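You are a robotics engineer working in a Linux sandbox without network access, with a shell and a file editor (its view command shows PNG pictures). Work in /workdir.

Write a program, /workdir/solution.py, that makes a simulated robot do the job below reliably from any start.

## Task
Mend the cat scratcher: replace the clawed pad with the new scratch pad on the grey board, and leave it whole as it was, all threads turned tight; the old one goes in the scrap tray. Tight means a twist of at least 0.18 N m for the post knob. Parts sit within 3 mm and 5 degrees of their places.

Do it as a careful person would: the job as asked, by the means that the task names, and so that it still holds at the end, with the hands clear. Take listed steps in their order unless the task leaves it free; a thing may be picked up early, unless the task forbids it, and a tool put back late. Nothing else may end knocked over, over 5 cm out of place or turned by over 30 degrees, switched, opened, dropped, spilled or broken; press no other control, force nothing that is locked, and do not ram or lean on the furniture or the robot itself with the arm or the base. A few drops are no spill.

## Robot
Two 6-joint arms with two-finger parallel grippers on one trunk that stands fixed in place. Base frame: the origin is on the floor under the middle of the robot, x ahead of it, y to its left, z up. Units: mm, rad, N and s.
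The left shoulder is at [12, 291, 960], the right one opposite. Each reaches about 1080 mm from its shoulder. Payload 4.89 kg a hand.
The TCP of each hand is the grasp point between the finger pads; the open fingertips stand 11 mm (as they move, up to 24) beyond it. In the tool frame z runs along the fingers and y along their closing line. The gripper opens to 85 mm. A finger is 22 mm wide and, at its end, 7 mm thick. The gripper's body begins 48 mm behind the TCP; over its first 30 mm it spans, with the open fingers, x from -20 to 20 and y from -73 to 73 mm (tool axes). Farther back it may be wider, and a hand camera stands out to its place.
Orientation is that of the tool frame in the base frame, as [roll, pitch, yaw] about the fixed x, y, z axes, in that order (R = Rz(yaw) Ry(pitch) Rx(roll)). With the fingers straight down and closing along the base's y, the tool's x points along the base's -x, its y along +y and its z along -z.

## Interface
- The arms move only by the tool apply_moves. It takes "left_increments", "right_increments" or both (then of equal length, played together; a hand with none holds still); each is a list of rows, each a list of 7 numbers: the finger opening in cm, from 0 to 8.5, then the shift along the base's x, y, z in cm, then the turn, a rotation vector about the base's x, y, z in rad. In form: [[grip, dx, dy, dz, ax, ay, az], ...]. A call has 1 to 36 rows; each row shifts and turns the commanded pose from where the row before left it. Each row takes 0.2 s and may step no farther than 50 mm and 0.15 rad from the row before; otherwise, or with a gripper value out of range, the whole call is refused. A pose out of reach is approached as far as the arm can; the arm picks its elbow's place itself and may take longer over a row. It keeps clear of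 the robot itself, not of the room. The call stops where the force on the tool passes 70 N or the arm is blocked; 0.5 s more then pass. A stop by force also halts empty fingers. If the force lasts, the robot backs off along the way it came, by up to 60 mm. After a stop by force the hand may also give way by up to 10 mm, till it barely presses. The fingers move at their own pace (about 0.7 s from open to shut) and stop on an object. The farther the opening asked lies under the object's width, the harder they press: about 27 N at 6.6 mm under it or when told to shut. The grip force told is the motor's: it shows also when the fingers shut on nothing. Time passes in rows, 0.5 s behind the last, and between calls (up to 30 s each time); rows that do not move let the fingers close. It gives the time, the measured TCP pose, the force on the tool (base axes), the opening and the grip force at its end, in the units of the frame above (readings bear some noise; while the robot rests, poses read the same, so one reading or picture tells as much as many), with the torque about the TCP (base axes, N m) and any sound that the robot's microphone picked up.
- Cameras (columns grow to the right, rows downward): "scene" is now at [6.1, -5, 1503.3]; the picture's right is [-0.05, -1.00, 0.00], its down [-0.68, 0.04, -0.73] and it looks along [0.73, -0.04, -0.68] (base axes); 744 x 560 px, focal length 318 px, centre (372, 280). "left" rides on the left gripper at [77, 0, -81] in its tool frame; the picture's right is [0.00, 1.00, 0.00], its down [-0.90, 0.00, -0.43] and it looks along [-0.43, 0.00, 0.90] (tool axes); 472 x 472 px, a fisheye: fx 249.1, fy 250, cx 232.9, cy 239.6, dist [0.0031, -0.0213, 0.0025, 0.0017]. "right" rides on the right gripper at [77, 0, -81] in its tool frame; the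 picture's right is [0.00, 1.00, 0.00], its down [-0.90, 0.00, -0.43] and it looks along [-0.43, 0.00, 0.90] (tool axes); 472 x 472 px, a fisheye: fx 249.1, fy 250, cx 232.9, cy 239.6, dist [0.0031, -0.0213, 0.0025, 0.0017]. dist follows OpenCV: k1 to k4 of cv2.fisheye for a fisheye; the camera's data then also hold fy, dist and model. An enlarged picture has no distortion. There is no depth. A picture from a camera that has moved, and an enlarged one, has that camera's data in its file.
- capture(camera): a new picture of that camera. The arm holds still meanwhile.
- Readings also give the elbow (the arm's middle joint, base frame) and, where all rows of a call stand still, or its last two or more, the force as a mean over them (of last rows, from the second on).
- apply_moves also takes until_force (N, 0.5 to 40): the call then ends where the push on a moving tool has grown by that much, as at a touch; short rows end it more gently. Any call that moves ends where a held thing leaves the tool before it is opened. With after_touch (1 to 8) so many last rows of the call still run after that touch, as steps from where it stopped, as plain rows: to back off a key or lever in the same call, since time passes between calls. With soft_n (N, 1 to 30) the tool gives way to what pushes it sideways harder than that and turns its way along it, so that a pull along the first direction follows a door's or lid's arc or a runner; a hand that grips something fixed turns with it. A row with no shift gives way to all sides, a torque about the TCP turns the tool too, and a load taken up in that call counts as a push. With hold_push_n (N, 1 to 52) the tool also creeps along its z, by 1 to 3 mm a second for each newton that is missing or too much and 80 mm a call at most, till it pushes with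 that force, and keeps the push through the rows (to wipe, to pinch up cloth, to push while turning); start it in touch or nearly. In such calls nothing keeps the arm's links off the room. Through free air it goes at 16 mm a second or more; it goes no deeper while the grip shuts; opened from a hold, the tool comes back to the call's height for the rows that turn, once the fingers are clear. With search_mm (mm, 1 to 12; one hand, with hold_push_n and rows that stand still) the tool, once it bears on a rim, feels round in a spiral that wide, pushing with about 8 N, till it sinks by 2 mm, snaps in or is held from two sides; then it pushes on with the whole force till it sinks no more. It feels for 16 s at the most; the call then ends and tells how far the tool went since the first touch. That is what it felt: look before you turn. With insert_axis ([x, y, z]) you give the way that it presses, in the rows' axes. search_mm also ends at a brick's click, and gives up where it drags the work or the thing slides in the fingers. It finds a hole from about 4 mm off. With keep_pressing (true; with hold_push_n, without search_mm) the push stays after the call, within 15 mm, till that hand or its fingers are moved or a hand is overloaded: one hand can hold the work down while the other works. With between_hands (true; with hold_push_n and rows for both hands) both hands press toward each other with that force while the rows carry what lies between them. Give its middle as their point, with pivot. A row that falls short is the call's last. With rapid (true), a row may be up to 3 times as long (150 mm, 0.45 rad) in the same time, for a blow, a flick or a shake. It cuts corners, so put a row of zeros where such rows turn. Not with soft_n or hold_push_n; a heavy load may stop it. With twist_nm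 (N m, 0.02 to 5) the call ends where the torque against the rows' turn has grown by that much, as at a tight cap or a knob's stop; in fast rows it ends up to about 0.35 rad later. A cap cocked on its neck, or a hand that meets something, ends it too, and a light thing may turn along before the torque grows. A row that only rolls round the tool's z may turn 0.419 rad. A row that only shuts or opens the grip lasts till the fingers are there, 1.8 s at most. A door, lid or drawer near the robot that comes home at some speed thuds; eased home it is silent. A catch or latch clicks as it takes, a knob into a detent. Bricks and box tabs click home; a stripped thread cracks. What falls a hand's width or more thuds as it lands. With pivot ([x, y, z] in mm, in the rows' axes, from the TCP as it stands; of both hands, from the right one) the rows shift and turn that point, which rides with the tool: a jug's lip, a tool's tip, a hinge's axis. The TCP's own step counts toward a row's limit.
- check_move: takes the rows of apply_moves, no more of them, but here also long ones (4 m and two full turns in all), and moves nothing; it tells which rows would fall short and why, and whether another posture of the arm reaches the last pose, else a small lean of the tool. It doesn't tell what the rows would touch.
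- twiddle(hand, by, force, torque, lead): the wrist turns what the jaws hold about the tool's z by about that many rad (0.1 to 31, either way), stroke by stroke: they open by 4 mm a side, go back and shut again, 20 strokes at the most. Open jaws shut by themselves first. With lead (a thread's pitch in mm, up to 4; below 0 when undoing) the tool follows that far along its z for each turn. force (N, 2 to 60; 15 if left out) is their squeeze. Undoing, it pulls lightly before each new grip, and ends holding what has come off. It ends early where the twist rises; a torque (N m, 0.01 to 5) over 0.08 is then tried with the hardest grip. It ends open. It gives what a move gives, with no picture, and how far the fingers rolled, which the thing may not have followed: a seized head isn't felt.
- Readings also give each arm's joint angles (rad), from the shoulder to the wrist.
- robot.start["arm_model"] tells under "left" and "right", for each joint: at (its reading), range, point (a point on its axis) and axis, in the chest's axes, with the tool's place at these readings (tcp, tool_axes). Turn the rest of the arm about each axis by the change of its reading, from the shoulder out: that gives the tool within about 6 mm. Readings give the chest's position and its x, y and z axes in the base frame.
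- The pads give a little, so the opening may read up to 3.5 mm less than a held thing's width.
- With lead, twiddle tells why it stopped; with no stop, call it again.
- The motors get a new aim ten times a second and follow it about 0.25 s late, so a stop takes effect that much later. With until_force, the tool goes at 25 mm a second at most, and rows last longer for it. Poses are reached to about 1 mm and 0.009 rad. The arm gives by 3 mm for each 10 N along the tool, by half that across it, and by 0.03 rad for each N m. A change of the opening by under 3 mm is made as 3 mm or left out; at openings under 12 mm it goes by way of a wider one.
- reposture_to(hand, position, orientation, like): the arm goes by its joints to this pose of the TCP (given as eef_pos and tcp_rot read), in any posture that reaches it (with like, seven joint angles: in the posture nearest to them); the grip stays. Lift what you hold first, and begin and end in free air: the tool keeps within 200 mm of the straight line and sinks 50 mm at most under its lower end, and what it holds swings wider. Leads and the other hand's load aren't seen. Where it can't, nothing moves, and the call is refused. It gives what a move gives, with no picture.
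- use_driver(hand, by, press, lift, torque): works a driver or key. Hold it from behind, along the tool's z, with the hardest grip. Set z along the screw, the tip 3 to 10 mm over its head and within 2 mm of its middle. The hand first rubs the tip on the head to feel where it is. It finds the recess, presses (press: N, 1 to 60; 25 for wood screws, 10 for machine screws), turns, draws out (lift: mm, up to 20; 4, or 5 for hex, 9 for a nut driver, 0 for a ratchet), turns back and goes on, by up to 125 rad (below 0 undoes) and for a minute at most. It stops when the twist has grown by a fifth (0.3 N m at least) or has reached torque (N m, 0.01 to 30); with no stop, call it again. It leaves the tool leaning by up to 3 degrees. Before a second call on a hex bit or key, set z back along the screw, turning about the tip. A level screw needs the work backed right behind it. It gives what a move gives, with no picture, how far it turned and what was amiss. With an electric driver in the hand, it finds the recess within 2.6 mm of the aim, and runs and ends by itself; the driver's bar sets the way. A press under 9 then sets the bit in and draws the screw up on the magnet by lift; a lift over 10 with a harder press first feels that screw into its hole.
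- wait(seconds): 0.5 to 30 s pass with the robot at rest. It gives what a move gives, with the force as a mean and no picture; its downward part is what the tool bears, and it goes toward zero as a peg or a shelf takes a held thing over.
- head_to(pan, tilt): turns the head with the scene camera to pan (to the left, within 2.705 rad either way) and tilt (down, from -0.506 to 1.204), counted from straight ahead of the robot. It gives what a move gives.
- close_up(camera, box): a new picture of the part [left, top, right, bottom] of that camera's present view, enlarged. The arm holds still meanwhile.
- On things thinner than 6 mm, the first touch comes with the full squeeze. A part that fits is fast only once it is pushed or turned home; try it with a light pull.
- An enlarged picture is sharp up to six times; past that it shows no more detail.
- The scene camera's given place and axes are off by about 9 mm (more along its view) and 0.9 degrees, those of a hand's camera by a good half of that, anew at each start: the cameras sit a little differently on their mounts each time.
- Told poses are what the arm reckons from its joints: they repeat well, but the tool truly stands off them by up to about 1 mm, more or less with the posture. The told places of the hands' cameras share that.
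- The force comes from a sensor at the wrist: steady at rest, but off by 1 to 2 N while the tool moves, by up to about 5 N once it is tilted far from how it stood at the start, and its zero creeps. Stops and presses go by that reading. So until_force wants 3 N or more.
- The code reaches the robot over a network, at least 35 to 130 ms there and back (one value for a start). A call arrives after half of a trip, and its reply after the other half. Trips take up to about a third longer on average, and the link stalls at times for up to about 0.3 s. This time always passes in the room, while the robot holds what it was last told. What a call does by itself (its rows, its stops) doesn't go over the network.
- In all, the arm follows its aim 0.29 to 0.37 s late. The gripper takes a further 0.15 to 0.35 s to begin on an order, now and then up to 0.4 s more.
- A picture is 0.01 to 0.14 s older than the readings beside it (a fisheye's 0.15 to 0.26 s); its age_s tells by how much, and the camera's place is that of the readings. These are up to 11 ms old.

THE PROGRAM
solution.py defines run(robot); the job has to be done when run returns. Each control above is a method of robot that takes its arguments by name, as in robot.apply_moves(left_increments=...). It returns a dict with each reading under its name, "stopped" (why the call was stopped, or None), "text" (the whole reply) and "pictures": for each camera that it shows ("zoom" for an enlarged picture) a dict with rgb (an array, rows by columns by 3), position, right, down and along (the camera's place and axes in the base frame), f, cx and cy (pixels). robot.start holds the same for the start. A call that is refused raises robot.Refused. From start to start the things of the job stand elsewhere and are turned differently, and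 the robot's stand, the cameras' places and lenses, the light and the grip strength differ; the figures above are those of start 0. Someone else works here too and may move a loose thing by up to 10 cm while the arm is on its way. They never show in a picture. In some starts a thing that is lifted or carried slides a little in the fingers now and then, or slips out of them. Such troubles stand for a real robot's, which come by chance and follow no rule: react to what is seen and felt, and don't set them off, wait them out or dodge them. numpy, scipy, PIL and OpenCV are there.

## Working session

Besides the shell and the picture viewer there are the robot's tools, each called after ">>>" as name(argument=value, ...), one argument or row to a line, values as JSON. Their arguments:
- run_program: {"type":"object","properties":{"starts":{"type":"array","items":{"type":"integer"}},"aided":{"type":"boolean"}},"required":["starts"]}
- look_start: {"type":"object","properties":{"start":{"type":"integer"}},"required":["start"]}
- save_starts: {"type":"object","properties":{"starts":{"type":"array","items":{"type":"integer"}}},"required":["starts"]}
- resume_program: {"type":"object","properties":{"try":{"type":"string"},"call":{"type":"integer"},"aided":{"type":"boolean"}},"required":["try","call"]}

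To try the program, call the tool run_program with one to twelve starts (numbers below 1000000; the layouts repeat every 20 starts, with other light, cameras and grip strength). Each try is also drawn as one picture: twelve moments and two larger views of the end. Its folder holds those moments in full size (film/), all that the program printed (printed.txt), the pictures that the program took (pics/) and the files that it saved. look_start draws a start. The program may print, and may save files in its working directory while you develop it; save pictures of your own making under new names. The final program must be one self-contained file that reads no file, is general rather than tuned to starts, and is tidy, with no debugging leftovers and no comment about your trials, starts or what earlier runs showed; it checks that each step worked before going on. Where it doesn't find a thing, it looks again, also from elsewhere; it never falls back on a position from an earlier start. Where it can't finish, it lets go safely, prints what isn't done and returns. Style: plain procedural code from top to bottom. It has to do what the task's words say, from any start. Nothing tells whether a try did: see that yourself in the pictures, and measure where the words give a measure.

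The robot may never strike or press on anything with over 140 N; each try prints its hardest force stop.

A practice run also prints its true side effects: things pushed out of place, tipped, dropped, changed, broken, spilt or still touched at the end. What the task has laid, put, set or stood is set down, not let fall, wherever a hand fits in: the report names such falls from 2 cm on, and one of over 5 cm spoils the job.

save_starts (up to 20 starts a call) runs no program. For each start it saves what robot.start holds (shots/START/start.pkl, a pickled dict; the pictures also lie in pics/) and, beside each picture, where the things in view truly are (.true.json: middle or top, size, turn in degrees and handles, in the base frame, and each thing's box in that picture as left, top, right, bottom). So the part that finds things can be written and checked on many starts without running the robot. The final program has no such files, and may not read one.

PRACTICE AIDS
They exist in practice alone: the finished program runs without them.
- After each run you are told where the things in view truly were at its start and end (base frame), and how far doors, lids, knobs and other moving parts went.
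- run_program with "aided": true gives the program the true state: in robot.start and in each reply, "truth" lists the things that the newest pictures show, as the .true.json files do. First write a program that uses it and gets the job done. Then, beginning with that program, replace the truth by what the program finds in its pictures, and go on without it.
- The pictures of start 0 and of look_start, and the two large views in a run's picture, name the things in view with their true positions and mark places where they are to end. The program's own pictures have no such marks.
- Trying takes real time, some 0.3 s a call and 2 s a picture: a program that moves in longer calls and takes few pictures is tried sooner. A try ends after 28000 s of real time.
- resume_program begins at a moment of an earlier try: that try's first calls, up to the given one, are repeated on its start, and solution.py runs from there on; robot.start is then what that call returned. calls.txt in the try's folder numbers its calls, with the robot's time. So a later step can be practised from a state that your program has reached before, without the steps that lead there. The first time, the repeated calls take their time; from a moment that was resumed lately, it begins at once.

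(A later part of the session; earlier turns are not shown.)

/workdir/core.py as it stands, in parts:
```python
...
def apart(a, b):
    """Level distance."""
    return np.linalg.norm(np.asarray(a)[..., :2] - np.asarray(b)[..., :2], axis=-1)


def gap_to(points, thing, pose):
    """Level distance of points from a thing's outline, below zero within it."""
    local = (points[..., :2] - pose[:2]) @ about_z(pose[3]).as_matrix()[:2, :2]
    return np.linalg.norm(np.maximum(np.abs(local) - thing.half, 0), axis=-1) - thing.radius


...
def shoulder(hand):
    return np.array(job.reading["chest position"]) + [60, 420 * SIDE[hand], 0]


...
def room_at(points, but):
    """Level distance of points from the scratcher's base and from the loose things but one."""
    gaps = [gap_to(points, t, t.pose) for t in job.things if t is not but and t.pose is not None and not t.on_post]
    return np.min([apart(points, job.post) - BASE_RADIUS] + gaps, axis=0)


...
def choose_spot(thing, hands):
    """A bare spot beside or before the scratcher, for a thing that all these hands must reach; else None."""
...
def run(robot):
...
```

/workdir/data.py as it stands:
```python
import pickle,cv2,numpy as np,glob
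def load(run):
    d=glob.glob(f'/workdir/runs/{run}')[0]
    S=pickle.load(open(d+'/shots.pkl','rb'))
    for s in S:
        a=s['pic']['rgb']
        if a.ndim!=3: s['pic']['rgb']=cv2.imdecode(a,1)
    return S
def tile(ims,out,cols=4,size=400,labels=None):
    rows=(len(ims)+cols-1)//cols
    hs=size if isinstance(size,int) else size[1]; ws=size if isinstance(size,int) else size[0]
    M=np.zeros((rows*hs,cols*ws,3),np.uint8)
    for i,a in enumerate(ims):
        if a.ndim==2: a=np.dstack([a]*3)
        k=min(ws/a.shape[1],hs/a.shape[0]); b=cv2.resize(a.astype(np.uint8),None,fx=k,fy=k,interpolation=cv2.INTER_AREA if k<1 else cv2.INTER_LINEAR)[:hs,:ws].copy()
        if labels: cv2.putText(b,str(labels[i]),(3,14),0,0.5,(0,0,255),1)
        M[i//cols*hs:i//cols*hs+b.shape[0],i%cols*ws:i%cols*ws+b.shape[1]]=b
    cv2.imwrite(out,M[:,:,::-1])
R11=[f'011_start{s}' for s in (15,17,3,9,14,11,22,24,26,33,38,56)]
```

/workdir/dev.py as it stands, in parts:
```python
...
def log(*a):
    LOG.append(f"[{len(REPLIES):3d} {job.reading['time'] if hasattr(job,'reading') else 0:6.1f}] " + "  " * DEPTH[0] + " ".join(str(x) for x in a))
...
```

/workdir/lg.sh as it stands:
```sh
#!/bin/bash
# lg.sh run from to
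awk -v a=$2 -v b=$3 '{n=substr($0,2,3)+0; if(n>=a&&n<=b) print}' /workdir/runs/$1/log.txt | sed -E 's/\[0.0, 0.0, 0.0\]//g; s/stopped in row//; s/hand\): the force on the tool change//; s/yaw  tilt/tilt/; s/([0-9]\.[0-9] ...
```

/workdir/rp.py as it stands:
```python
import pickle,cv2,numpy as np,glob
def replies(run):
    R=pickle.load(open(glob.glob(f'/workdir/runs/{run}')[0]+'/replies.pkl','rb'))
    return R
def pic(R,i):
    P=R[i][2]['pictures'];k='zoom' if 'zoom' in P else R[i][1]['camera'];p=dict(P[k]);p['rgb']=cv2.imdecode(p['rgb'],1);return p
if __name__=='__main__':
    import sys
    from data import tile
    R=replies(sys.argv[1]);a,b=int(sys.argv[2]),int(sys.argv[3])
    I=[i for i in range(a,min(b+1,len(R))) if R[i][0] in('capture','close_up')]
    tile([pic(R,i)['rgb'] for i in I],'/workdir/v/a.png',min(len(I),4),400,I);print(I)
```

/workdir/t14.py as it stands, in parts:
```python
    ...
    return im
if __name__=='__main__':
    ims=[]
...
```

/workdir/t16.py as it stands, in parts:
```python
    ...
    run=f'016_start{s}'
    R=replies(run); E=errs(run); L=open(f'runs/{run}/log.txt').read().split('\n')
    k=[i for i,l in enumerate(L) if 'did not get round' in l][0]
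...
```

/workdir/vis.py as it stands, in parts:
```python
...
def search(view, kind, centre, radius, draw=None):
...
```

```bash
cd /workdir; ./lg.sh 016_start111 272 300 180; echo;  for s in 103 106 107 111 113 114 116 117 118 120; do grep -h "pose_in_hand \[[23][0-9]" runs/016_start$s/log.txt | sed -E "s/ +/ /g; s/^/$s /" | cut -c1-150| head -6; done; python rp.py 016_start111 284 325
```

```text
[275 484.4] =sight_stud True [828.6, 53.4, 933.6] support 0.58 | err [-2.4, -0.6] base yaw -103.0
[276 484.4] =pose_in_hand [36.7, -0.6, -25.1] [0.3, 0.0, -2.7] support 0.89 | err [-0.0, -0.8, -0.8] yaw 0.2 tilt 1 (scratch pad)
[278 486.5] =pose_in_hand [38.1, -0.4, -25.6] [1.0, 0.0, -3.2] support 0.82 | err [0.9, -0.7, -1.8] yaw 0.9 tilt 3 (scratch pad)
[282 490.9] mv l {'until_force': 7} STOP 16 (left d [792.3, 50.0, 943.2] F [0.2, 0.8, -0.7] Mz 0.01 w 53.1
[284 495.9] mv l {'hold_push_n': 8, 'search_mm': 4} STOP 5 (left hand): it sank and bears again, or is [794.4, 50.0, 930.8] F [-0.7, 0.3, 0.7] Mz 0.01 w 54.0
[286 500.8] mv l {'until_force': 3} STOP 3 (left d [794.4, 50.0, 930.8] F [0.0, 0.1, -0.1] Mz 0.01 w 54.0
[288 503.1] mv l {'until_force': 6} [794.3, 50.2, 996.9] F [-0.4, 0.5, -1.3] Mz -0.01 w 54.0
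[291 510.3] =sight_stud True [828.9, 53.5, 933.6] support 0.56 | err [-2.1, -0.5] base yaw -103.0
[292 510.3] =pose_in_hand [38.1, -0.6, -13.6] [0.3, 0.0, -19.5] support 0.76 | err [5.3, 0.2, 0.3] yaw 0.0 tilt 15 (scratch pad)
[293 510.3] TEXT left hand out of reach, approached as far as the arm can: row 3 (row 3: joint 3 at its end (1 is at the shoulder); short by 16.0 mm and 0.07 rad)
[294 512.3] =pose_in_hand [38.0, -0.8, -14.1] [-0.2, 0.0, -19.0] support 0.74 | err [1.1, -0.9, -2.0] yaw -0.0 tilt 1 (scratch pad)
[295 512.3] TEXT left hand out of reach, approached as far as the arm can: row 1 (row 1: joint 3 at its end (1 is at the shoulder); short by 19.0 mm and 0.05 rad)
[296 513.5] TEXT left hand out of reach, approached as far as the arm can: row 1 (row 1: joint 3 at its end (1 is at the shoulder); short by 18.0 mm and 0.05 rad)
[297 514.5] TEXT left hand out of reach, approached as far as the arm can: row 1 (row 1: joint 3 at its end (1 is at the shoulder); short by 16.0 mm and 0.05 rad)
[298 515.5] mv l {'until_force': 7} STOP 10 (left d [791.5, 62.0, 970.1] F [0.4, 1.2, -0.2] Mz 0.02 w 54.0
[300 519.3] mv l {'hold_push_n': 8, 'search_mm': 4} STOP 5 (left hand): it sank and bears again, or is [785.0, 60.7, 945.5] F [0.6, 1.2, -0.2] Mz 0.0 w 54.0

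106 [169 307.0] =pose_in_hand [36.5, -0.4, -27.1] [0.1, 0.0, -2.2] support 0.96 | err [0.9, -0.6, -0.9] yaw 0.2 tilt 0 (scratch pad)
107 [159 266.4] =pose_in_hand [36.7, -0.2, -26.9] [0.3, 0.0, -2.5] support 0.90 | err [1.3, 0.9, 0.0] yaw 0.2 tilt 0 (scratch pad)
107 [251 420.9] =pose_in_hand [37.1, 0.8, -26.0] [1.0, 0.0, -2.3] support 0.89 | err [1.7, 0.0, -0.3] yaw 0.5 tilt 0 (scratch pad)
107 [253 422.7] =pose_in_hand [37.5, 0.6, -26.3] [0.8, 0.0, -2.3] support 0.87 | err [1.1, -0.4, -0.0] yaw -0.1 tilt 2 (scratch pad)
107 [284 482.0] =pose_in_hand [37.3, 0.3, -27.2] [-0.3, 0.0, -2.2] support 0.88 | err [2.1, 0.1, -0.5] yaw 0.3 tilt 1 (scratch pad)
107 [286 483.9] =pose_in_hand [37.4, -0.0, -27.2] [-0.3, 0.0, -2.1] support 0.91 | err [1.2, -0.4, -0.2] yaw 0.3 tilt 2 (scratch pad)
111 [164 293.0] =pose_in_hand [35.7, 0.1, -28.0] [0.6, 0.0, -1.9] support 0.89 | err [-0.5, -0.5, -1.0] yaw -0.3 tilt 0 (scratch pad)
111 [276 484.4] =pose_in_hand [36.7, -0.6, -25.1] [0.3, 0.0, -2.7] support 0.89 | err [-0.0, -0.8, -0.8] yaw 0.2 tilt 1 (scratch pad)
111 [278 486.5] =pose_in_hand [38.1, -0.4, -25.6] [1.0, 0.0, -3.2] support 0.82 | err [0.9, -0.7, -1.8] yaw 0.9 tilt 3 (scratch pad)
111 [292 510.3] =pose_in_hand [38.1, -0.6, -13.6] [0.3, 0.0, -19.5] support 0.76 | err [5.3, 0.2, 0.3] yaw 0.0 tilt 15 (scratch pad)
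111 [294 512.3] =pose_in_hand [38.0, -0.8, -14.1] [-0.2, 0.0, -19.0] support 0.74 | err [1.1, -0.9, -2.0] yaw -0.0 tilt 1 (scratch pad)
111 [308 535.5] =pose_in_hand [30.7, -1.0, -20.0] [-0.7, 0.0, -7.2] support 0.66 | err [7.3, -1.2, -20.5] yaw -0.4 tilt 36 (scratch pad)
113 [172 311.1] =pose_in_hand [36.6, -0.5, -26.9] [0.2, 0.0, -2.3] support 0.94 | err [0.4, -0.2, -0.3] yaw 0.3 tilt 0 (scratch pad)
114 [161 290.3] =pose_in_hand [36.7, 0.4, -27.3] [0.5, 0.0, -1.9] support 0.92 | err [2.4, 0.5, -1.5] yaw 0.6 tilt 0 (scratch pad)
116 [164 286.0] =pose_in_hand [36.3, -0.3, -32.9] [0.4, 0.0, 5.1] support 0.93 | err [-0.7, -0.8, -1.2] yaw 0.2 tilt 6 (scratch pad)
117 [164 281.5] =pose_in_hand [36.3, -1.6, -27.7] [-0.1, 0.0, -2.3] support 0.94 | err [1.1, -2.1, -0.4] yaw -0.2 tilt 0 (scratch pad)
118 [161 281.9] =pose_in_hand [37.2, 0.0, -27.2] [-0.1, 0.0, -2.7] support 0.94 | err [1.2, 1.4, -0.6] yaw 0.3 tilt 0 (scratch pad)
120 [160 292.1] =pose_in_hand [36.3, 0.2, -28.4] [0.3, 0.0, -0.4] support 0.93 | err [2.0, -0.6, 0.3] yaw 0.0 tilt 2 (scratch pad)
120 [264 505.1] =pose_in_hand [38.9, -0.3, -30.7] [-0.6, 0.0, 1.8] support 0.95 | err [3.7, -0.8, -4.5] yaw -0.8 tilt 0 (clawed pad)
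120 [302 572.9] =pose_in_hand [36.4, -0.1, -29.3] [-0.1, 0.0, 1.9] support 0.86 | err [0.6, -0.5, -0.0] yaw -0.4 tilt 4 (scratch pad)
120 [304 575.1] =pose_in_hand [37.1, -0.1, -29.4] [0.2, 0.0, 1.6] support 0.79 | err [0.8, -1.6, -0.2] yaw 0.5 tilt 2 (scratch pad)
120 [327 615.5] =pose_in_hand [36.4, 0.4, -25.4] [0.3, 0.0, -2.0] support 0.89 | err [2.2, 0.5, -0.6] yaw 0.5 tilt 0 (scratch pad)
120 [329 617.8] =pose_in_hand [36.6, -0.4, -25.5] [0.1, 0.0, -2.1] support 0.89 | err [1.4, 0.1, -0.4] yaw 0.7 tilt 2 (scratch pad)
[290, 291, 293, 306, 307, 309, 320, 321, 323]
```

View /workdir/v/a.png

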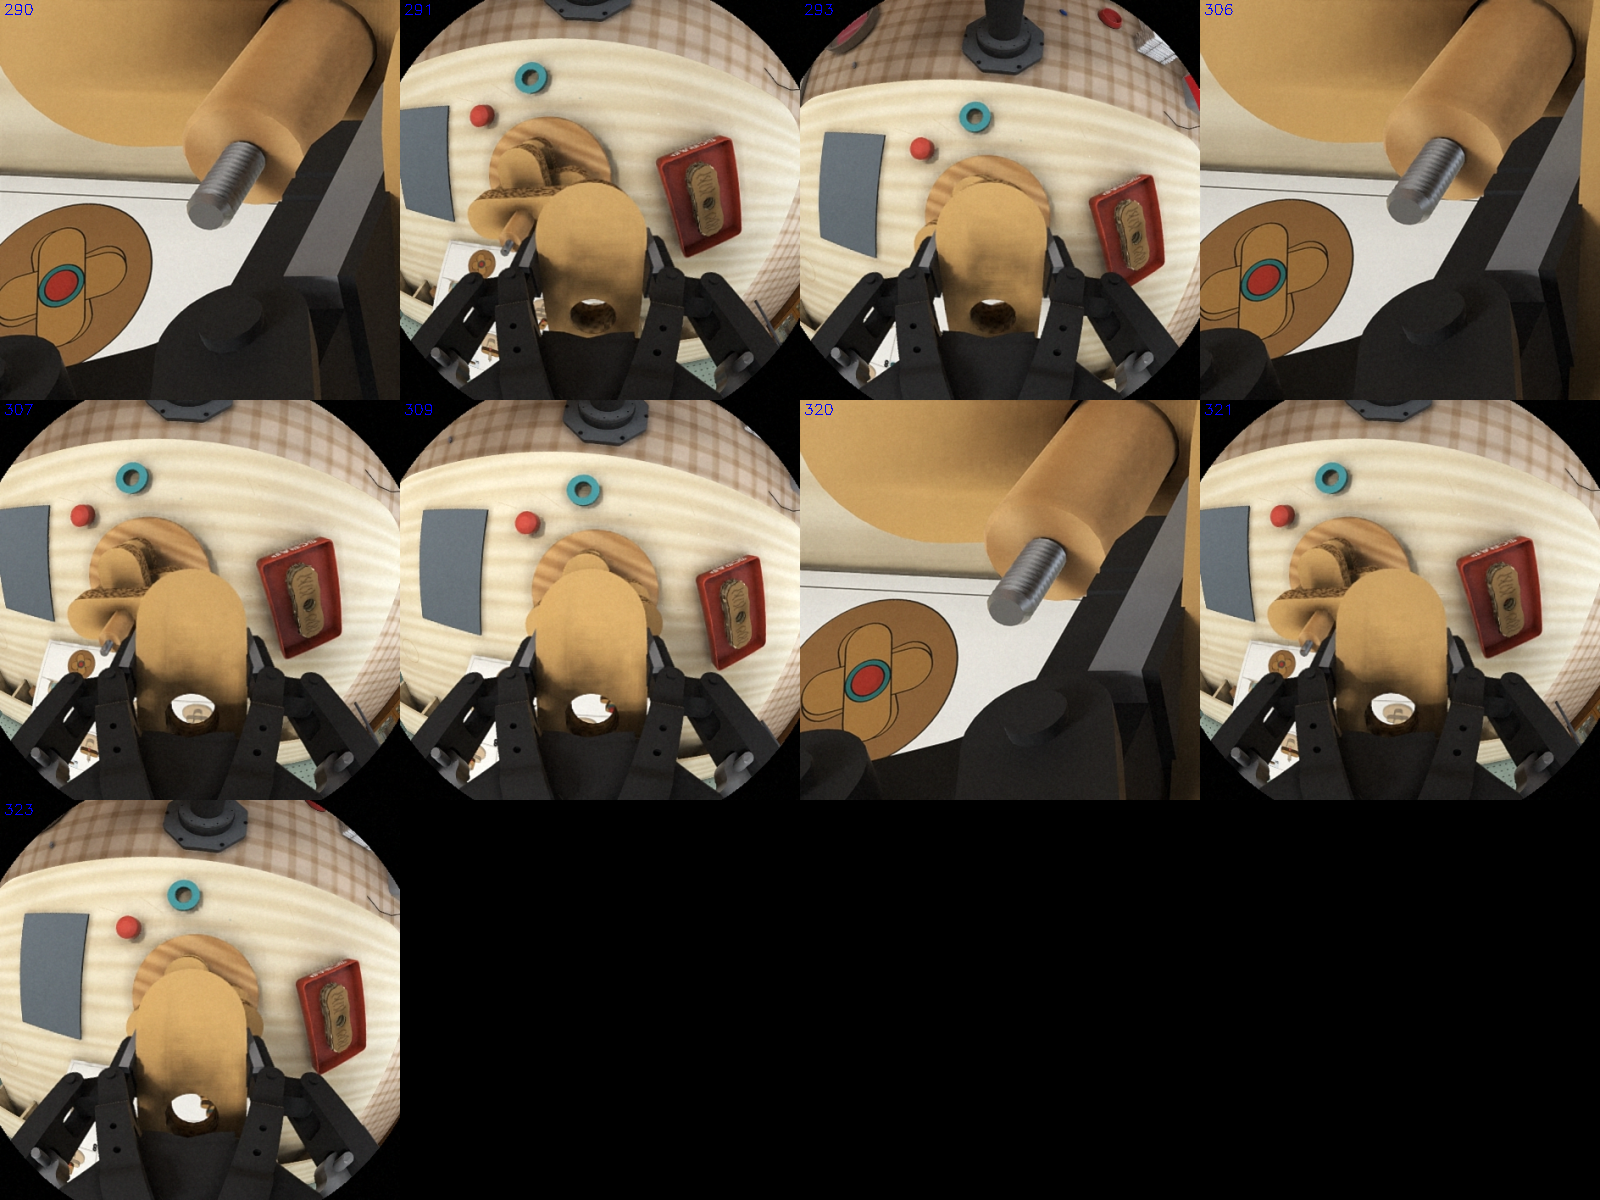

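```bash
cd /workdir; cat > ins.py <<'E'
import re,glob,sys,numpy as np
for f in sorted(sum([glob.glob(f'runs/{p}_*/log.txt') for p in sys.argv[1:]],[])):
    L=open(f).read().split('\n'); out=[]
    for i,l in enumerate(L):
        if "until_force': 7}" in l or "INSERT" in l:
            st=[x for x in L[:i] if '=sight_stud' in x][-1]; ih=[x for x in L[:i] if '=pose_in_hand' in x][-1]
            g=lambda s:np.array(eval(re.search(r'err (\[.*?\])',s).group(1)))[:2] if 'err [' in s else np.zeros(2)*np.nan
            miss=np.linalg.norm(g(st)-g(ih)); name=ih.split('(')[-1][:-1].split()[-1][:3]
            rev='R' if re.search(r'in_hand \[[23]\d',ih) else ''
            out.append(f"{name}{rev} {miss:.1f}/{re.search(r'support (\S+)',st).group(1)}"+('*' if 'search' in L[i+1] or 'search' in L[i+2] else ''))
    if out: print(f.split('/')[1],' | '.join(out))
E
python ins.py 013 014 016
cat > replay.py <<'E'
import importlib,pickle,cv2,numpy as np
class End(Exception): pass
def unpack(r):
    r=dict(r); r["pictures"]={k:dict(p,rgb=cv2.imdecode(p["rgb"],1)) for k,p in r["pictures"].items()}; return r
class Fake:
    class Refused(Exception): pass
    def __init__(s,run,upto):
        s.R=pickle.load(open(f'/workdir/runs/{run}/replies.pkl','rb')); s.n=0; s.upto=upto; s.start=unpack(s.R[0][2])
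    def __getattr__(s,name):
        def call(**kw):
            s.n+=1
            if s.n>s.upto: raise End
            assert s.R[s.n][0]==name,(s.n,name,s.R[s.n][0])
            return unpack(s.R[s.n][2])
        return call
def replay(C,run,upto):
    try: C.run(Fake(run,upto))
    except End: pass
    return C.job
E
cat > t17.py <<'E'
import core as C, numpy as np, cv2
from replay import *
job=replay(C,'016_start103',183)
th=job.held
room=np.minimum(job.room,C.room_at(job.grid,th)-16)
im=np.dstack([np.clip(room*4,0,255),np.clip(job.room*4,0,255),0*room]).astype(np.uint8)
both=np.all([C.apart(job.grid,C.shoulder(h))<866 for h in C.SIDE],axis=0); im[both,2]=150
sp=C.choose_spot(th,C.SIDE); print(sp, job.tray.pose)
im[np.abs(C.gap_to(job.grid,th,sp))<2]=255
im[np.abs(C.gap_to(job.grid,job.tray,job.tray.pose))<2]=255
im=im[::-1,::-1][110:240,40:300]
cv2.imwrite('v/a.png',cv2.resize(im,None,fx=4,fy=4,interpolation=0)[...,::-1])
E
python t17.py
```

```text
013_start0 pad 0.4/0.86 | pad 2.0/0.96 | col 0.8/0.96 | kno 0.9/1.00
013_start1 pad 0.9/0.91 | pad 1.3/0.97 | col 1.1/1.00 | kno 0.9/1.00
013_start17 pad 0.5/0.86 | pad 0.7/0.96 | col 1.0/0.96 | kno 1.0/0.99
014_start102 pad 1.5/0.96 | pad 1.3/0.98 | col 1.5/1.00 | kno 0.9/1.00*
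014_start103 pad 2.1/0.97*
014_start104 pad 0.8/0.88 | pad 1.8/1.00 | col 1.4/0.99 | kno 0.7/0.99
014_start106 pad 4.8/0.83* | pad 3.8/0.90* | pad 3.9/0.85*
014_start108 pad 0.8/0.87 | pad 0.9/0.99 | col 1.3/0.97 | kno 0.5/0.99
014_start109 pad 1.1/0.99 | pad 0.5/0.95 | col 1.0/1.00 | kno 1.0/0.99
014_start110 pad 2.2/0.88* | pad 2.0/0.98 | col 1.3/0.97 | kno 1.0/1.00
014_start112 pad 0.3/0.85 | pad 1.4/0.99 | col 1.1/1.00 | kno 1.1/1.00
014_start5 pad 1.1/0.91 | pad 0.9/0.94 | col 1.6/0.99 | kno 0.9/0.95
016_start107 pad 0.1/0.98 | padR 1.5/0.81* | padR 1.6/0.85 | col 1.1/0.94 | kno 0.6/0.96
016_start111 pad 2.0/0.94 | padR 3.3/0.58* | padR 3.2/0.56* | padR 4.5/0.57* | padR 2.5/0.58*
016_start115 pad 0.3/0.94 | pad 0.7/1.00 | col 1.3/0.99 | kno 0.6/0.99
016_start119 pad 1.4/0.84 | pad 0.9/0.95 | col 0.6/0.97 | kno 1.6/0.97
016_start120 padR 2.5/0.75 | padR 2.1/0.75* | col 1.0/0.97 | kno 0.9/0.97
[766.91231752  58.18721751 740.2          0.           0.
   0.        ] [8.35998893e+02 1.86619993e+02 7.43098827e+02 1.71846566e-01
 0.00000000e+00 0.00000000e+00]
```

View /workdir/v/a.png

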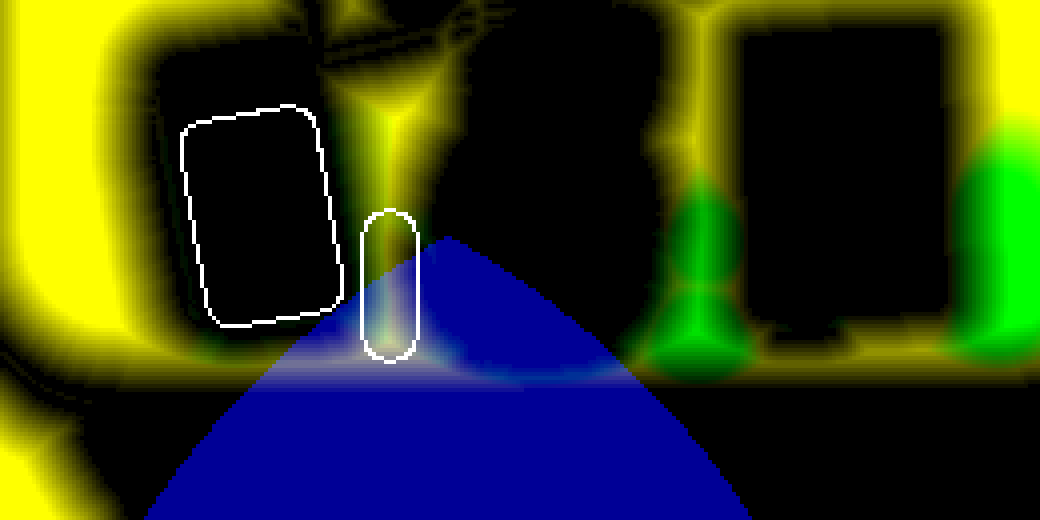

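```bash
cd /workdir; for f in runs/01[34]_*/log.txt runs/016_*/log.txt; do echo $(echo $f | cut -d/ -f2) knob $(grep -m1 "=set_fingers 24" $f | awk '{for(i=1;i<=NF;i++) if($i=="gf") print $(i+1)}') pads $(grep -E "=set_fingers (39.9|48.4)" $f | awk '{for(i=1;i<=NF;i++) if($i=="gf") print $(i-1)"/"$(i+1)}' | head -5); done; for r in 014_start102 016_start107 016_start120; do grep -B2 -A2 "search_mm" runs/$r/log.txt | sed -E 's/ +/ /g; s/stopped in row//; s/hand\): the force on the tool change//' | cut -c1-170; echo; done
cat > t18.py <<'E'
import core as C, numpy as np, cv2, glob, re
from replay import *
from data import tile
from multiprocessing import Pool
runs={int(r.split('start')[1])%20:r.split('/')[1] for r in sorted(glob.glob('runs/01[346]_*')) if '=survey' in open(r+'/log.txt').read()}
def one(k):
    run=runs[k]; n=int([l for l in open(f'runs/{run}/log.txt') if '=survey' in l][0][1:4])
    job=replay(C,run,n-1)
    import pickle
    d={a:b for a,b in vars(job).items() if a not in('robot',)}
    pickle.dump(d,open(f'v/job{k}.pkl','wb'))
    return k
if __name__=='__main__':
    print(Pool(4).map(one,sorted(runs)))
E
nproc; time python t18.py
```

```text
013_start0 knob pads 53.3/26.6 52.7/26.8 52.7/26.3 52.7/27.1
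013_start1 knob pads 53.2/28.0 52.8/27.8 53.2/28.1 52.8/28.4 53.2/28.2
013_start17 knob pads 52.6/24.8 52.6/25.0 52.6/24.7 52.6/24.8
013_start5 knob pads
014_start102 knob pads 52.8/33.8 52.8/33.3 51.2/32.6 52.8/33.9
014_start103 knob pads 50.4/32.9 50.9/37.0 52.4/37.8 50.4/31.9
014_start104 knob pads 52.8/34.8 52.0/34.2 52.8/34.4 52.8/35.1
014_start106 knob pads 51.2/40.9 51.2/41.0 50.8/40.3 48.0/38.3
014_start107 knob pads
014_start108 knob pads 53.1/28.1 52.7/28.8 52.7/28.8 52.7/29.3
014_start109 knob pads 52.7/38.0 52.7/38.0 52.7/38.0 52.7/37.4 52.7/37.5
014_start110 knob pads 51.2/36.1 50.9/33.1 49.6/31.2 51.2/35.7
014_start111 knob pads
014_start112 knob pads 53.1/29.2 52.8/29.2 53.1/29.9 52.8/30.4
014_start113 knob pads
014_start5 knob pads 53.2/28.9 52.8/29.0 53.2/28.5 53.2/28.5 53.2/28.6
016_start103 knob pads 53.2/15.0 53.2/15.1
016_start106 knob pads 53.2/20.7
016_start107 knob pads 53.0/17.2 53.4/20.0 53.0/16.8 53.4/17.2 53.0/16.8
016_start111 knob pads 53.1/17.1 53.1/17.6 53.1/17.8 53.1/16.3 53.1/16.5
016_start113 knob pads 53.2/13.4
016_start114 knob pads 53.6/16.6
016_start115 knob pads 53.2/18.5 53.2/17.4 53.2/17.7 53.2/18.1
016_start116 knob pads 53.2/21.4
016_start117 knob pads 53.3/17.1
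016_start118 knob pads 53.2/17.7
016_start119 knob pads 53.2/15.1 54.0/15.9 53.2/15.8 53.2/16.0
016_start120 knob pads 53.3/23.0 53.3/19.5 53.3/23.0 53.3/23.0 53.3/22.7
[307 497.1] =pose_in_hand [-1.6, -0.0, -23.7] [0.0, 0.0, 0.0] support 0.75 | err [-0.7, -0.1, 2.4] yaw tilt 0 (post knob)
[311 501.1] mv l {'until_force': 7} STOP  7 (left d [741.3, 65.6, 970.8] F [-4.7, 0.7, -0.2] Mz -0.01 w 37.6
[313 504.2] mv l {'hold_push_n': 8, 'search_mm': 4} [738.3, 63.8, 966.6] F [0.4, 0.8, 8.1] Mz -0.03 w 37.6
[314 522.1] mv l {'until_force': 3} STOP  3 (left d [738.3, 63.8, 966.6] F [-2.0, 0.2, 2.4] Mz -0.03 w 37.6
[316 525.6] =set_fingers 55.9638324201106 w 56.0 gf 0.0 F [-1.1, -0.3, 1.2] at [738.3, 63.8, 966.6] lastfit 0.75 [-1.6, -0.0, -23.7] [0.0, 0.0, 0.0]

[253 422.7] =pose_in_hand [37.5, 0.6, -26.3] [0.8, 0.0, -2.3] support 0.87 | err [1.1, -0.4, -0.0] yaw -0.1 tilt 2 (scratch pad)
[257 426.6] mv r {'until_force': 7} STOP  23 (right  [771.9, -34.2, 922.5] F [3.0, 2.2, -1.2] Mz 0.05 w 53.0
[259 432.8] mv r {'hold_push_n': 8, 'search_mm': 4} [771.0, -28.1, 912.2] F [1.8, -8.4, 8.4] Mz -0.21 w 53.0
[260 450.8] mv r {'until_force': 3} STOP  1 (right d [771.9, -28.8, 911.9] F [2.4, -1.6, 0.7] Mz -0.13 w 53.0
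[262 454.9] =set_fingers 71.94860396542032 w 72.5 gf 0.0 F [-0.4, 0.3, 0.1] at [772.3, -28.9, 912.3] lastfit 0.87 [37.5, 0.6, -26.3] [0.8, 0.0, -2.3]

[329 617.8] =pose_in_hand [36.6, -0.4, -25.5] [0.1, 0.0, -2.1] support 0.89 | err [1.4, 0.1, -0.4] yaw 0.7 tilt 2 (scratch pad)
[333 622.2] mv r {'until_force': 7} STOP  11 (right  [700.6, -78.7, 958.5] F [0.2, -0.3, -0.5] Mz -0.01 w 53.3
[335 626.2] mv r {'hold_push_n': 8, 'search_mm': 4} STOP  5 (right hand): it sank and bears again, or i [701.4, -77.5, 914.7] F [0.3, -0.6, 1.6] Mz -0.03 w 53.3
[337 633.4] mv r {'until_force': 3} STOP  2 (right d [701.4, -77.7, 914.7] F [0.6, 0.0, 1.0] Mz 0.02 w 53.3
[339 637.1] =set_fingers 71.94860396542032 w 72.0 gf 0.1 F [0.1, -0.5, 0.0] at [701.4, -77.7, 914.7] lastfit 0.89 [36.6, -0.4, -25.5] [0.1, 0.0, -2.1]

2
[0, 1, 2, 3, 4, 5, 6, 7, 8, 9, 10, 11, 12, 13, 14, 15, 16, 17, 18, 19]
real	0m31.753s
user	1m0.769s
sys	0m1.294s
```

```bash
cd /workdir; cat > t19.py <<'E'
import re,glob,pickle,numpy as np, core as C
from scipy.spatial.transform import Rotation as Ro
rows={}
for f in sorted(glob.glob('runs/01[346]_*/log.txt')):
    L=[l for l in open(f) if '=pose_in_hand' in l and 'err' in l]
    if not L: continue
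    R=pickle.load(open(f.replace('log.txt','replies.pkl'),'rb'))
    for l in L:
        n=int(l[1:4])-1; h=R[n][1]['camera']; m=n
        while h+'_tcp_rot' not in R[m][2]: m-=1
        t=Ro.from_euler('xyz',R[m][2][h+'_tcp_rot'])*C.TOOL_TO_HAND
        p,a,e=[np.array(eval(x)) for x in re.findall(r'\[[-\d., ]+\]',l[13:])[:3]]
        eh=t.inv().apply(e); name=l.split('(')[-1][:-2]; tilt=re.search(r'tilt (\d+)',l).group(1)
        rows.setdefault(name+('R' if p[0]>15 else ''),[]).append((f.split('/')[1],n,p,eh,a[2],tilt,float(re.search(r'support (\S+)',l).group(1))))
for k,v in rows.items():
    E=np.array([r[3] for r in v]); P=np.array([r[2] for r in v]); T=P-E; med=np.median(T,0)
    print(k,len(v),'err med',np.median(E,0).round(1),'mad',(1.48*np.median(abs(E-np.median(E,0)),0)).round(1),'true med',med.round(1),'mad',(1.48*np.median(abs(T-med),0)).round(1))
    if k in('post knob','post collar','scratch pad'):
      for r,t in zip(v,T):
        if np.abs(t-med).max()>2.5 or abs(r[4])>3 or np.abs(r[3]).max()>2.2: print('   ',r[0],r[1],'est',r[2],'true',t.round(1),'pitch',r[4],'tilt',r[5],'sup',r[6])
E
python t19.py
```

```text
post knob 56 err med [-0.6 -0.2  0.9] mad [0.7 0.6 1.4] true med [ -0.2   0.1 -26.1] mad [0.7 0.4 1.3]
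    013_start0 293 est [ -1.3  -0.4 -24. ] true [ -0.2  -0.2 -26. ] pitch -4.7 tilt 2 sup 0.86
    013_start1 94 est [ -1.6   0.  -25.8] true [  0.5   0.1 -26.7] pitch -3.1 tilt 0 sup 0.92
    013_start1 308 est [ -0.7   0.2 -22.6] true [  1.3  -0.3 -23.4] pitch -1.2 tilt 0 sup 0.9
    013_start1 310 est [ -0.9   0.1 -22.5] true [  1.6  -0.  -23.6] pitch -1.1 tilt 1 sup 0.98
    013_start17 90 est [ -0.6   0.2 -26. ] true [  0.3  -0.3 -26.6] pitch -4.4 tilt 1 sup 1.0
    013_start17 283 est [ -1.    0.4 -23.5] true [ -0.4  -1.  -24.1] pitch -4.3 tilt 1 sup 0.96
    013_start17 285 est [ -1.    0.3 -23.5] true [  1.2  -1.4 -24.7] pitch -3.8 tilt 4 sup 0.9
    014_start102 306 est [ -1.6  -0.  -23.7] true [ -1.    0.3 -26.1] pitch 0.0 tilt 0 sup 0.75
    014_start108 304 est [ -1.2   0.1 -30.5] true [ -1.1  -0.8 -29.4] pitch 0.0 tilt 0 sup 0.75
    014_start108 306 est [ -2.    0.1 -28.3] true [ -1.3  -0.7 -28.9] pitch 0.0 tilt 1 sup 0.79
    014_start109 333 est [ -0.7   0.1 -23.3] true [ -0.5   1.1 -25.6] pitch 0.0 tilt 0 sup 0.91
    014_start110 108 est [ -0.3   0.4 -24.9] true [  0.7   0.4 -27.1] pitch 0.0 tilt 1 sup 0.79
    014_start111 124 est [ -1.9  -0.7 -24.9] true [  0.2   0.5 -27.1] pitch 0.0 tilt 0 sup 0.9
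    016_start107 109 est [  0.2   0.4 -25.3] true [  0.7   0.1 -28.2] pitch 0.0 tilt 0 sup 0.88
    016_start107 341 est [ -0.8   0.3 -23.3] true [ -0.4   0.5 -26.6] pitch 0.0 tilt 1 sup 1.0
    016_start116 114 est [ -0.3   0.1 -35.5] true [ -0.3   0.3 -35.6] pitch 0.0 tilt 4 sup 0.89
    016_start118 112 est [ -1.5   0.4 -25.6] true [ -0.3  -0.3 -28. ] pitch 0.0 tilt 0 sup 0.83
    016_start119 301 est [ -1.1   0.  -22.7] true [  0.1  -0.3 -25.1] pitch 0.0 tilt 0 sup 0.85
    016_start120 112 est [  0.8   0.5 -28.4] true [ -0.2   0.9 -29.3] pitch 0.0 tilt 0 sup 0.86
    016_start120 382 est [ -1.1   0.2 -22.8] true [ -0.6   0.8 -25.1] pitch 0.0 tilt 1 sup 0.98
post collar 55 err med [ 0.3 -0.2 -0.9] mad [0.8 0.6 0.7] true med [ -0.1   0.2 -23.1] mad [1.  0.6 0.7]
    014_start108 281 est [  0.8   0.1 -24.1] true [ -0.1  -0.3 -21.9] pitch 0.2 tilt 0 sup 0.93
scratch pad 79 err med [ 0.2 -0.2 -2.2] mad [1.  0.7 1.1] true med [-34.5   0.1 -25.7] mad [0.7 0.5 1. ]
    013_start1 145 est [-36.4   1.2 -28.2] true [-35.3   0.5 -25.8] pitch -0.7 tilt 0 sup 0.79
    013_start1 207 est [-34.2   1.1 -27.6] true [-33.6   0.9 -25.3] pitch -0.6 tilt 1 sup 0.8
    013_start1 231 est [-33.9   0.2 -27.5] true [-34.8  -0.3 -25. ] pitch -0.8 tilt 0 sup 0.73
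    013_start1 233 est [-33.8   0.3 -27.5] true [-34.   -0.5 -25.1] pitch -0.8 tilt 1 sup 0.74
    013_start1 257 est [-34.4  -1.3 -27.8] true [-34.8  -0.4 -24.9] pitch -1.0 tilt 1 sup 0.74
    013_start17 141 est [-35.2   0.  -27.3] true [-34.7  -1.1 -24.8] pitch -0.2 tilt 0 sup 0.79
    013_start17 205 est [-30.9  -0.6 -30.3] true [-30.5  -0.9 -28.1] pitch -4.7 tilt 4 sup 0.81
    013_start17 207 est [-31.   -0.6 -30.4] true [-29.4  -0.2 -28.1] pitch -4.6 tilt 0 sup 0.83
    013_start17 229 est [-34.7   0.5 -26.7] true [-34.8  -0.3 -24. ] pitch -0.5 tilt 0 sup 0.79
    013_start17 231 est [-34.9   0.4 -26.9] true [-34.9  -1.3 -24.3] pitch -0.5 tilt 1 sup 0.66
    014_start102 161 est [-34.4  -0.5 -29. ] true [-34.7   0.3 -26.3] pitch -0.8 tilt 0 sup 0.76
    014_start102 225 est [-33.2  -0.2 -30.3] true [-34.5   0.  -26. ] pitch -2.0 tilt 0 sup 0.69
    014_start102 227 est [-33.5  -0.1 -30.1] true [-34.1   0.3 -25.9] pitch -1.7 tilt 2 sup 0.61
    014_start102 254 est [-33.8  -0.1 -27.4] true [-34.5   0.8 -24.8] pitch -0.6 tilt 1 sup 0.76
    014_start102 256 est [-33.9  -0.3 -27.1] true [-34.4   0.3 -24.5] pitch -0.6 tilt 1 sup 0.7
    014_start103 169 est [-32.8  -0.4 -30.8] true [-34.7   0.1 -26.5] pitch -1.7 tilt 0 sup 0.65
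    014_start103 259 est [-32.9   0.4 -31.4] true [-35.    0.2 -26.1] pitch -2.5 tilt 0 sup 0.56
    014_start103 261 est [-32.8   0.3 -31.4] true [-34.2   0.5 -26.1] pitch -2.5 tilt 3 sup 0.6
    014_start104 248 est [-34.1  -0.8 -27.6] true [-33.6   0.9 -24.9] pitch -0.7 tilt 0 sup 0.64
    014_start106 159 est [-32.   -0.5 -30.6] true [-33.9  -0.1 -27.2] pitch -1.6 tilt 0 sup 0.63
    014_start106 246 est [-28.3  -1.  -35.2] true [-33.9  -0.3 -26.6] pitch -4.3 tilt 0 sup 0.57
    014_start106 248 est [-28.   -0.9 -35.3] true [-33.   -0.3 -25.9] pitch -4.6 tilt 4 sup 0.53
    014_start106 273 est [-30.   -0.9 -32.6] true [-34.6   0.3 -26.2] pitch -2.5 tilt 1 sup 0.63
    014_start106 275 est [-29.4  -1.  -32.9] true [-33.3   0.2 -25.8] pitch -3.0 tilt 3 sup 0.6
    014_start106 288 est [-30.2  -1.1 -31.9] true [-34.4   0.3 -25.2] pitch -2.2 tilt 1 sup 0.64
    014_start106 290 est [-29.4  -1.  -32.7] true [-33.2   0.  -25. ] pitch -2.6 tilt 3 sup 0.6
    014_start106 302 est [-35.  -0. -26.] true [-18.9   0.7  -2. ] pitch 0.0 tilt 45 sup 0.11
    014_start106 310 est [-35.  -0. -26.] true [-18.9   0.3  -2.6] pitch 0.0 tilt 45 sup 0.12
    014_start108 163 est [-34.8   0.2 -28.7] true [-35.2   0.2 -26.3] pitch -0.8 tilt 0 sup 0.8
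    014_start108 227 est [-34.9  -0.3 -27.2] true [-34.7  -0.6 -24.1] pitch 0.0 tilt 1 sup 0.83
    014_start108 229 est [-34.8  -0.4 -27. ] true [-34.3  -0.5 -23.7] pitch 0.1 tilt 1 sup 0.82
    014_start108 252 est [-33.7  -0.  -27.9] true [-35.4  -0.7 -25.3] pitch -2.8 tilt 2 sup 0.77
    014_start108 254 est [-33.9  -0.1 -27.6] true [-35.   -0.8 -24.6] pitch -2.8 tilt 0 sup 0.76
    014_start110 167 est [-32.3   0.3 -30.3] true [-33.7   0.3 -26.5] pitch -1.1 tilt 0 sup 0.64
    014_start110 244 est [-32.   -0.3 -31.6] true [-35.7   0.  -25. ] pitch -2.4 tilt 1 sup 0.64
    014_start110 246 est [-32.9  -0.3 -30. ] true [-35.    0.4 -25.4] pitch -1.2 tilt 2 sup 0.53
    014_start110 274 est [-33.4  -0.  -26.7] true [-34.8   0.1 -24.1] pitch -0.9 tilt 1 sup 0.59
    014_start110 276 est [-32.8   0.3 -27.5] true [-34.    0.8 -23.5] pitch -1.2 tilt 1 sup 0.7
    014_start112 240 est [-34.3  -0.4 -27.2] true [-34.3   0.3 -24.9] pitch -0.6 tilt 1 sup 0.78
    014_start112 266 est [-34.4  -0.4 -32.7] true [-36.    0.2 -30.5] pitch -8.4 tilt 8 sup 0.79
    014_start112 268 est [-34.2  -0.6 -32.5] true [-33.9   0.3 -30.3] pitch -8.4 tilt 0 sup 0.78
    016_start111 249 est [-34.6   0.4 -26.9] true [-33.3   0.1 -24.4] pitch -0.5 tilt 1 sup 0.8
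    016_start115 224 est [-27.3  -0.3 -50.4] true [-32.    0.6 -49.1] pitch -16.4 tilt 18 sup 0.71
    016_start115 226 est [-27.8  -0.2 -49.2] true [-27.9  -0.2 -48. ] pitch -18.8 tilt 2 sup 0.81
clawed pad 21 err med [ 1.4 -0.4 -4.8] mad [1.  0.5 1.2] true med [-34.3   0.3 -26.8] mad [0.4 0.8 1.6]
scratch padR 31 err med [ 1.8 -0.6 -0.8] mad [1.6 0.9 1.2] true med [ 35.2   0.3 -25.1] mad [1.8 0.6 5.3]
clawed padR 1 err med [ 3.8 -0.  -4.5] mad [0. 0. 0.] true med [ 35.1  -0.3 -26.2] mad [0. 0. 0.]
```

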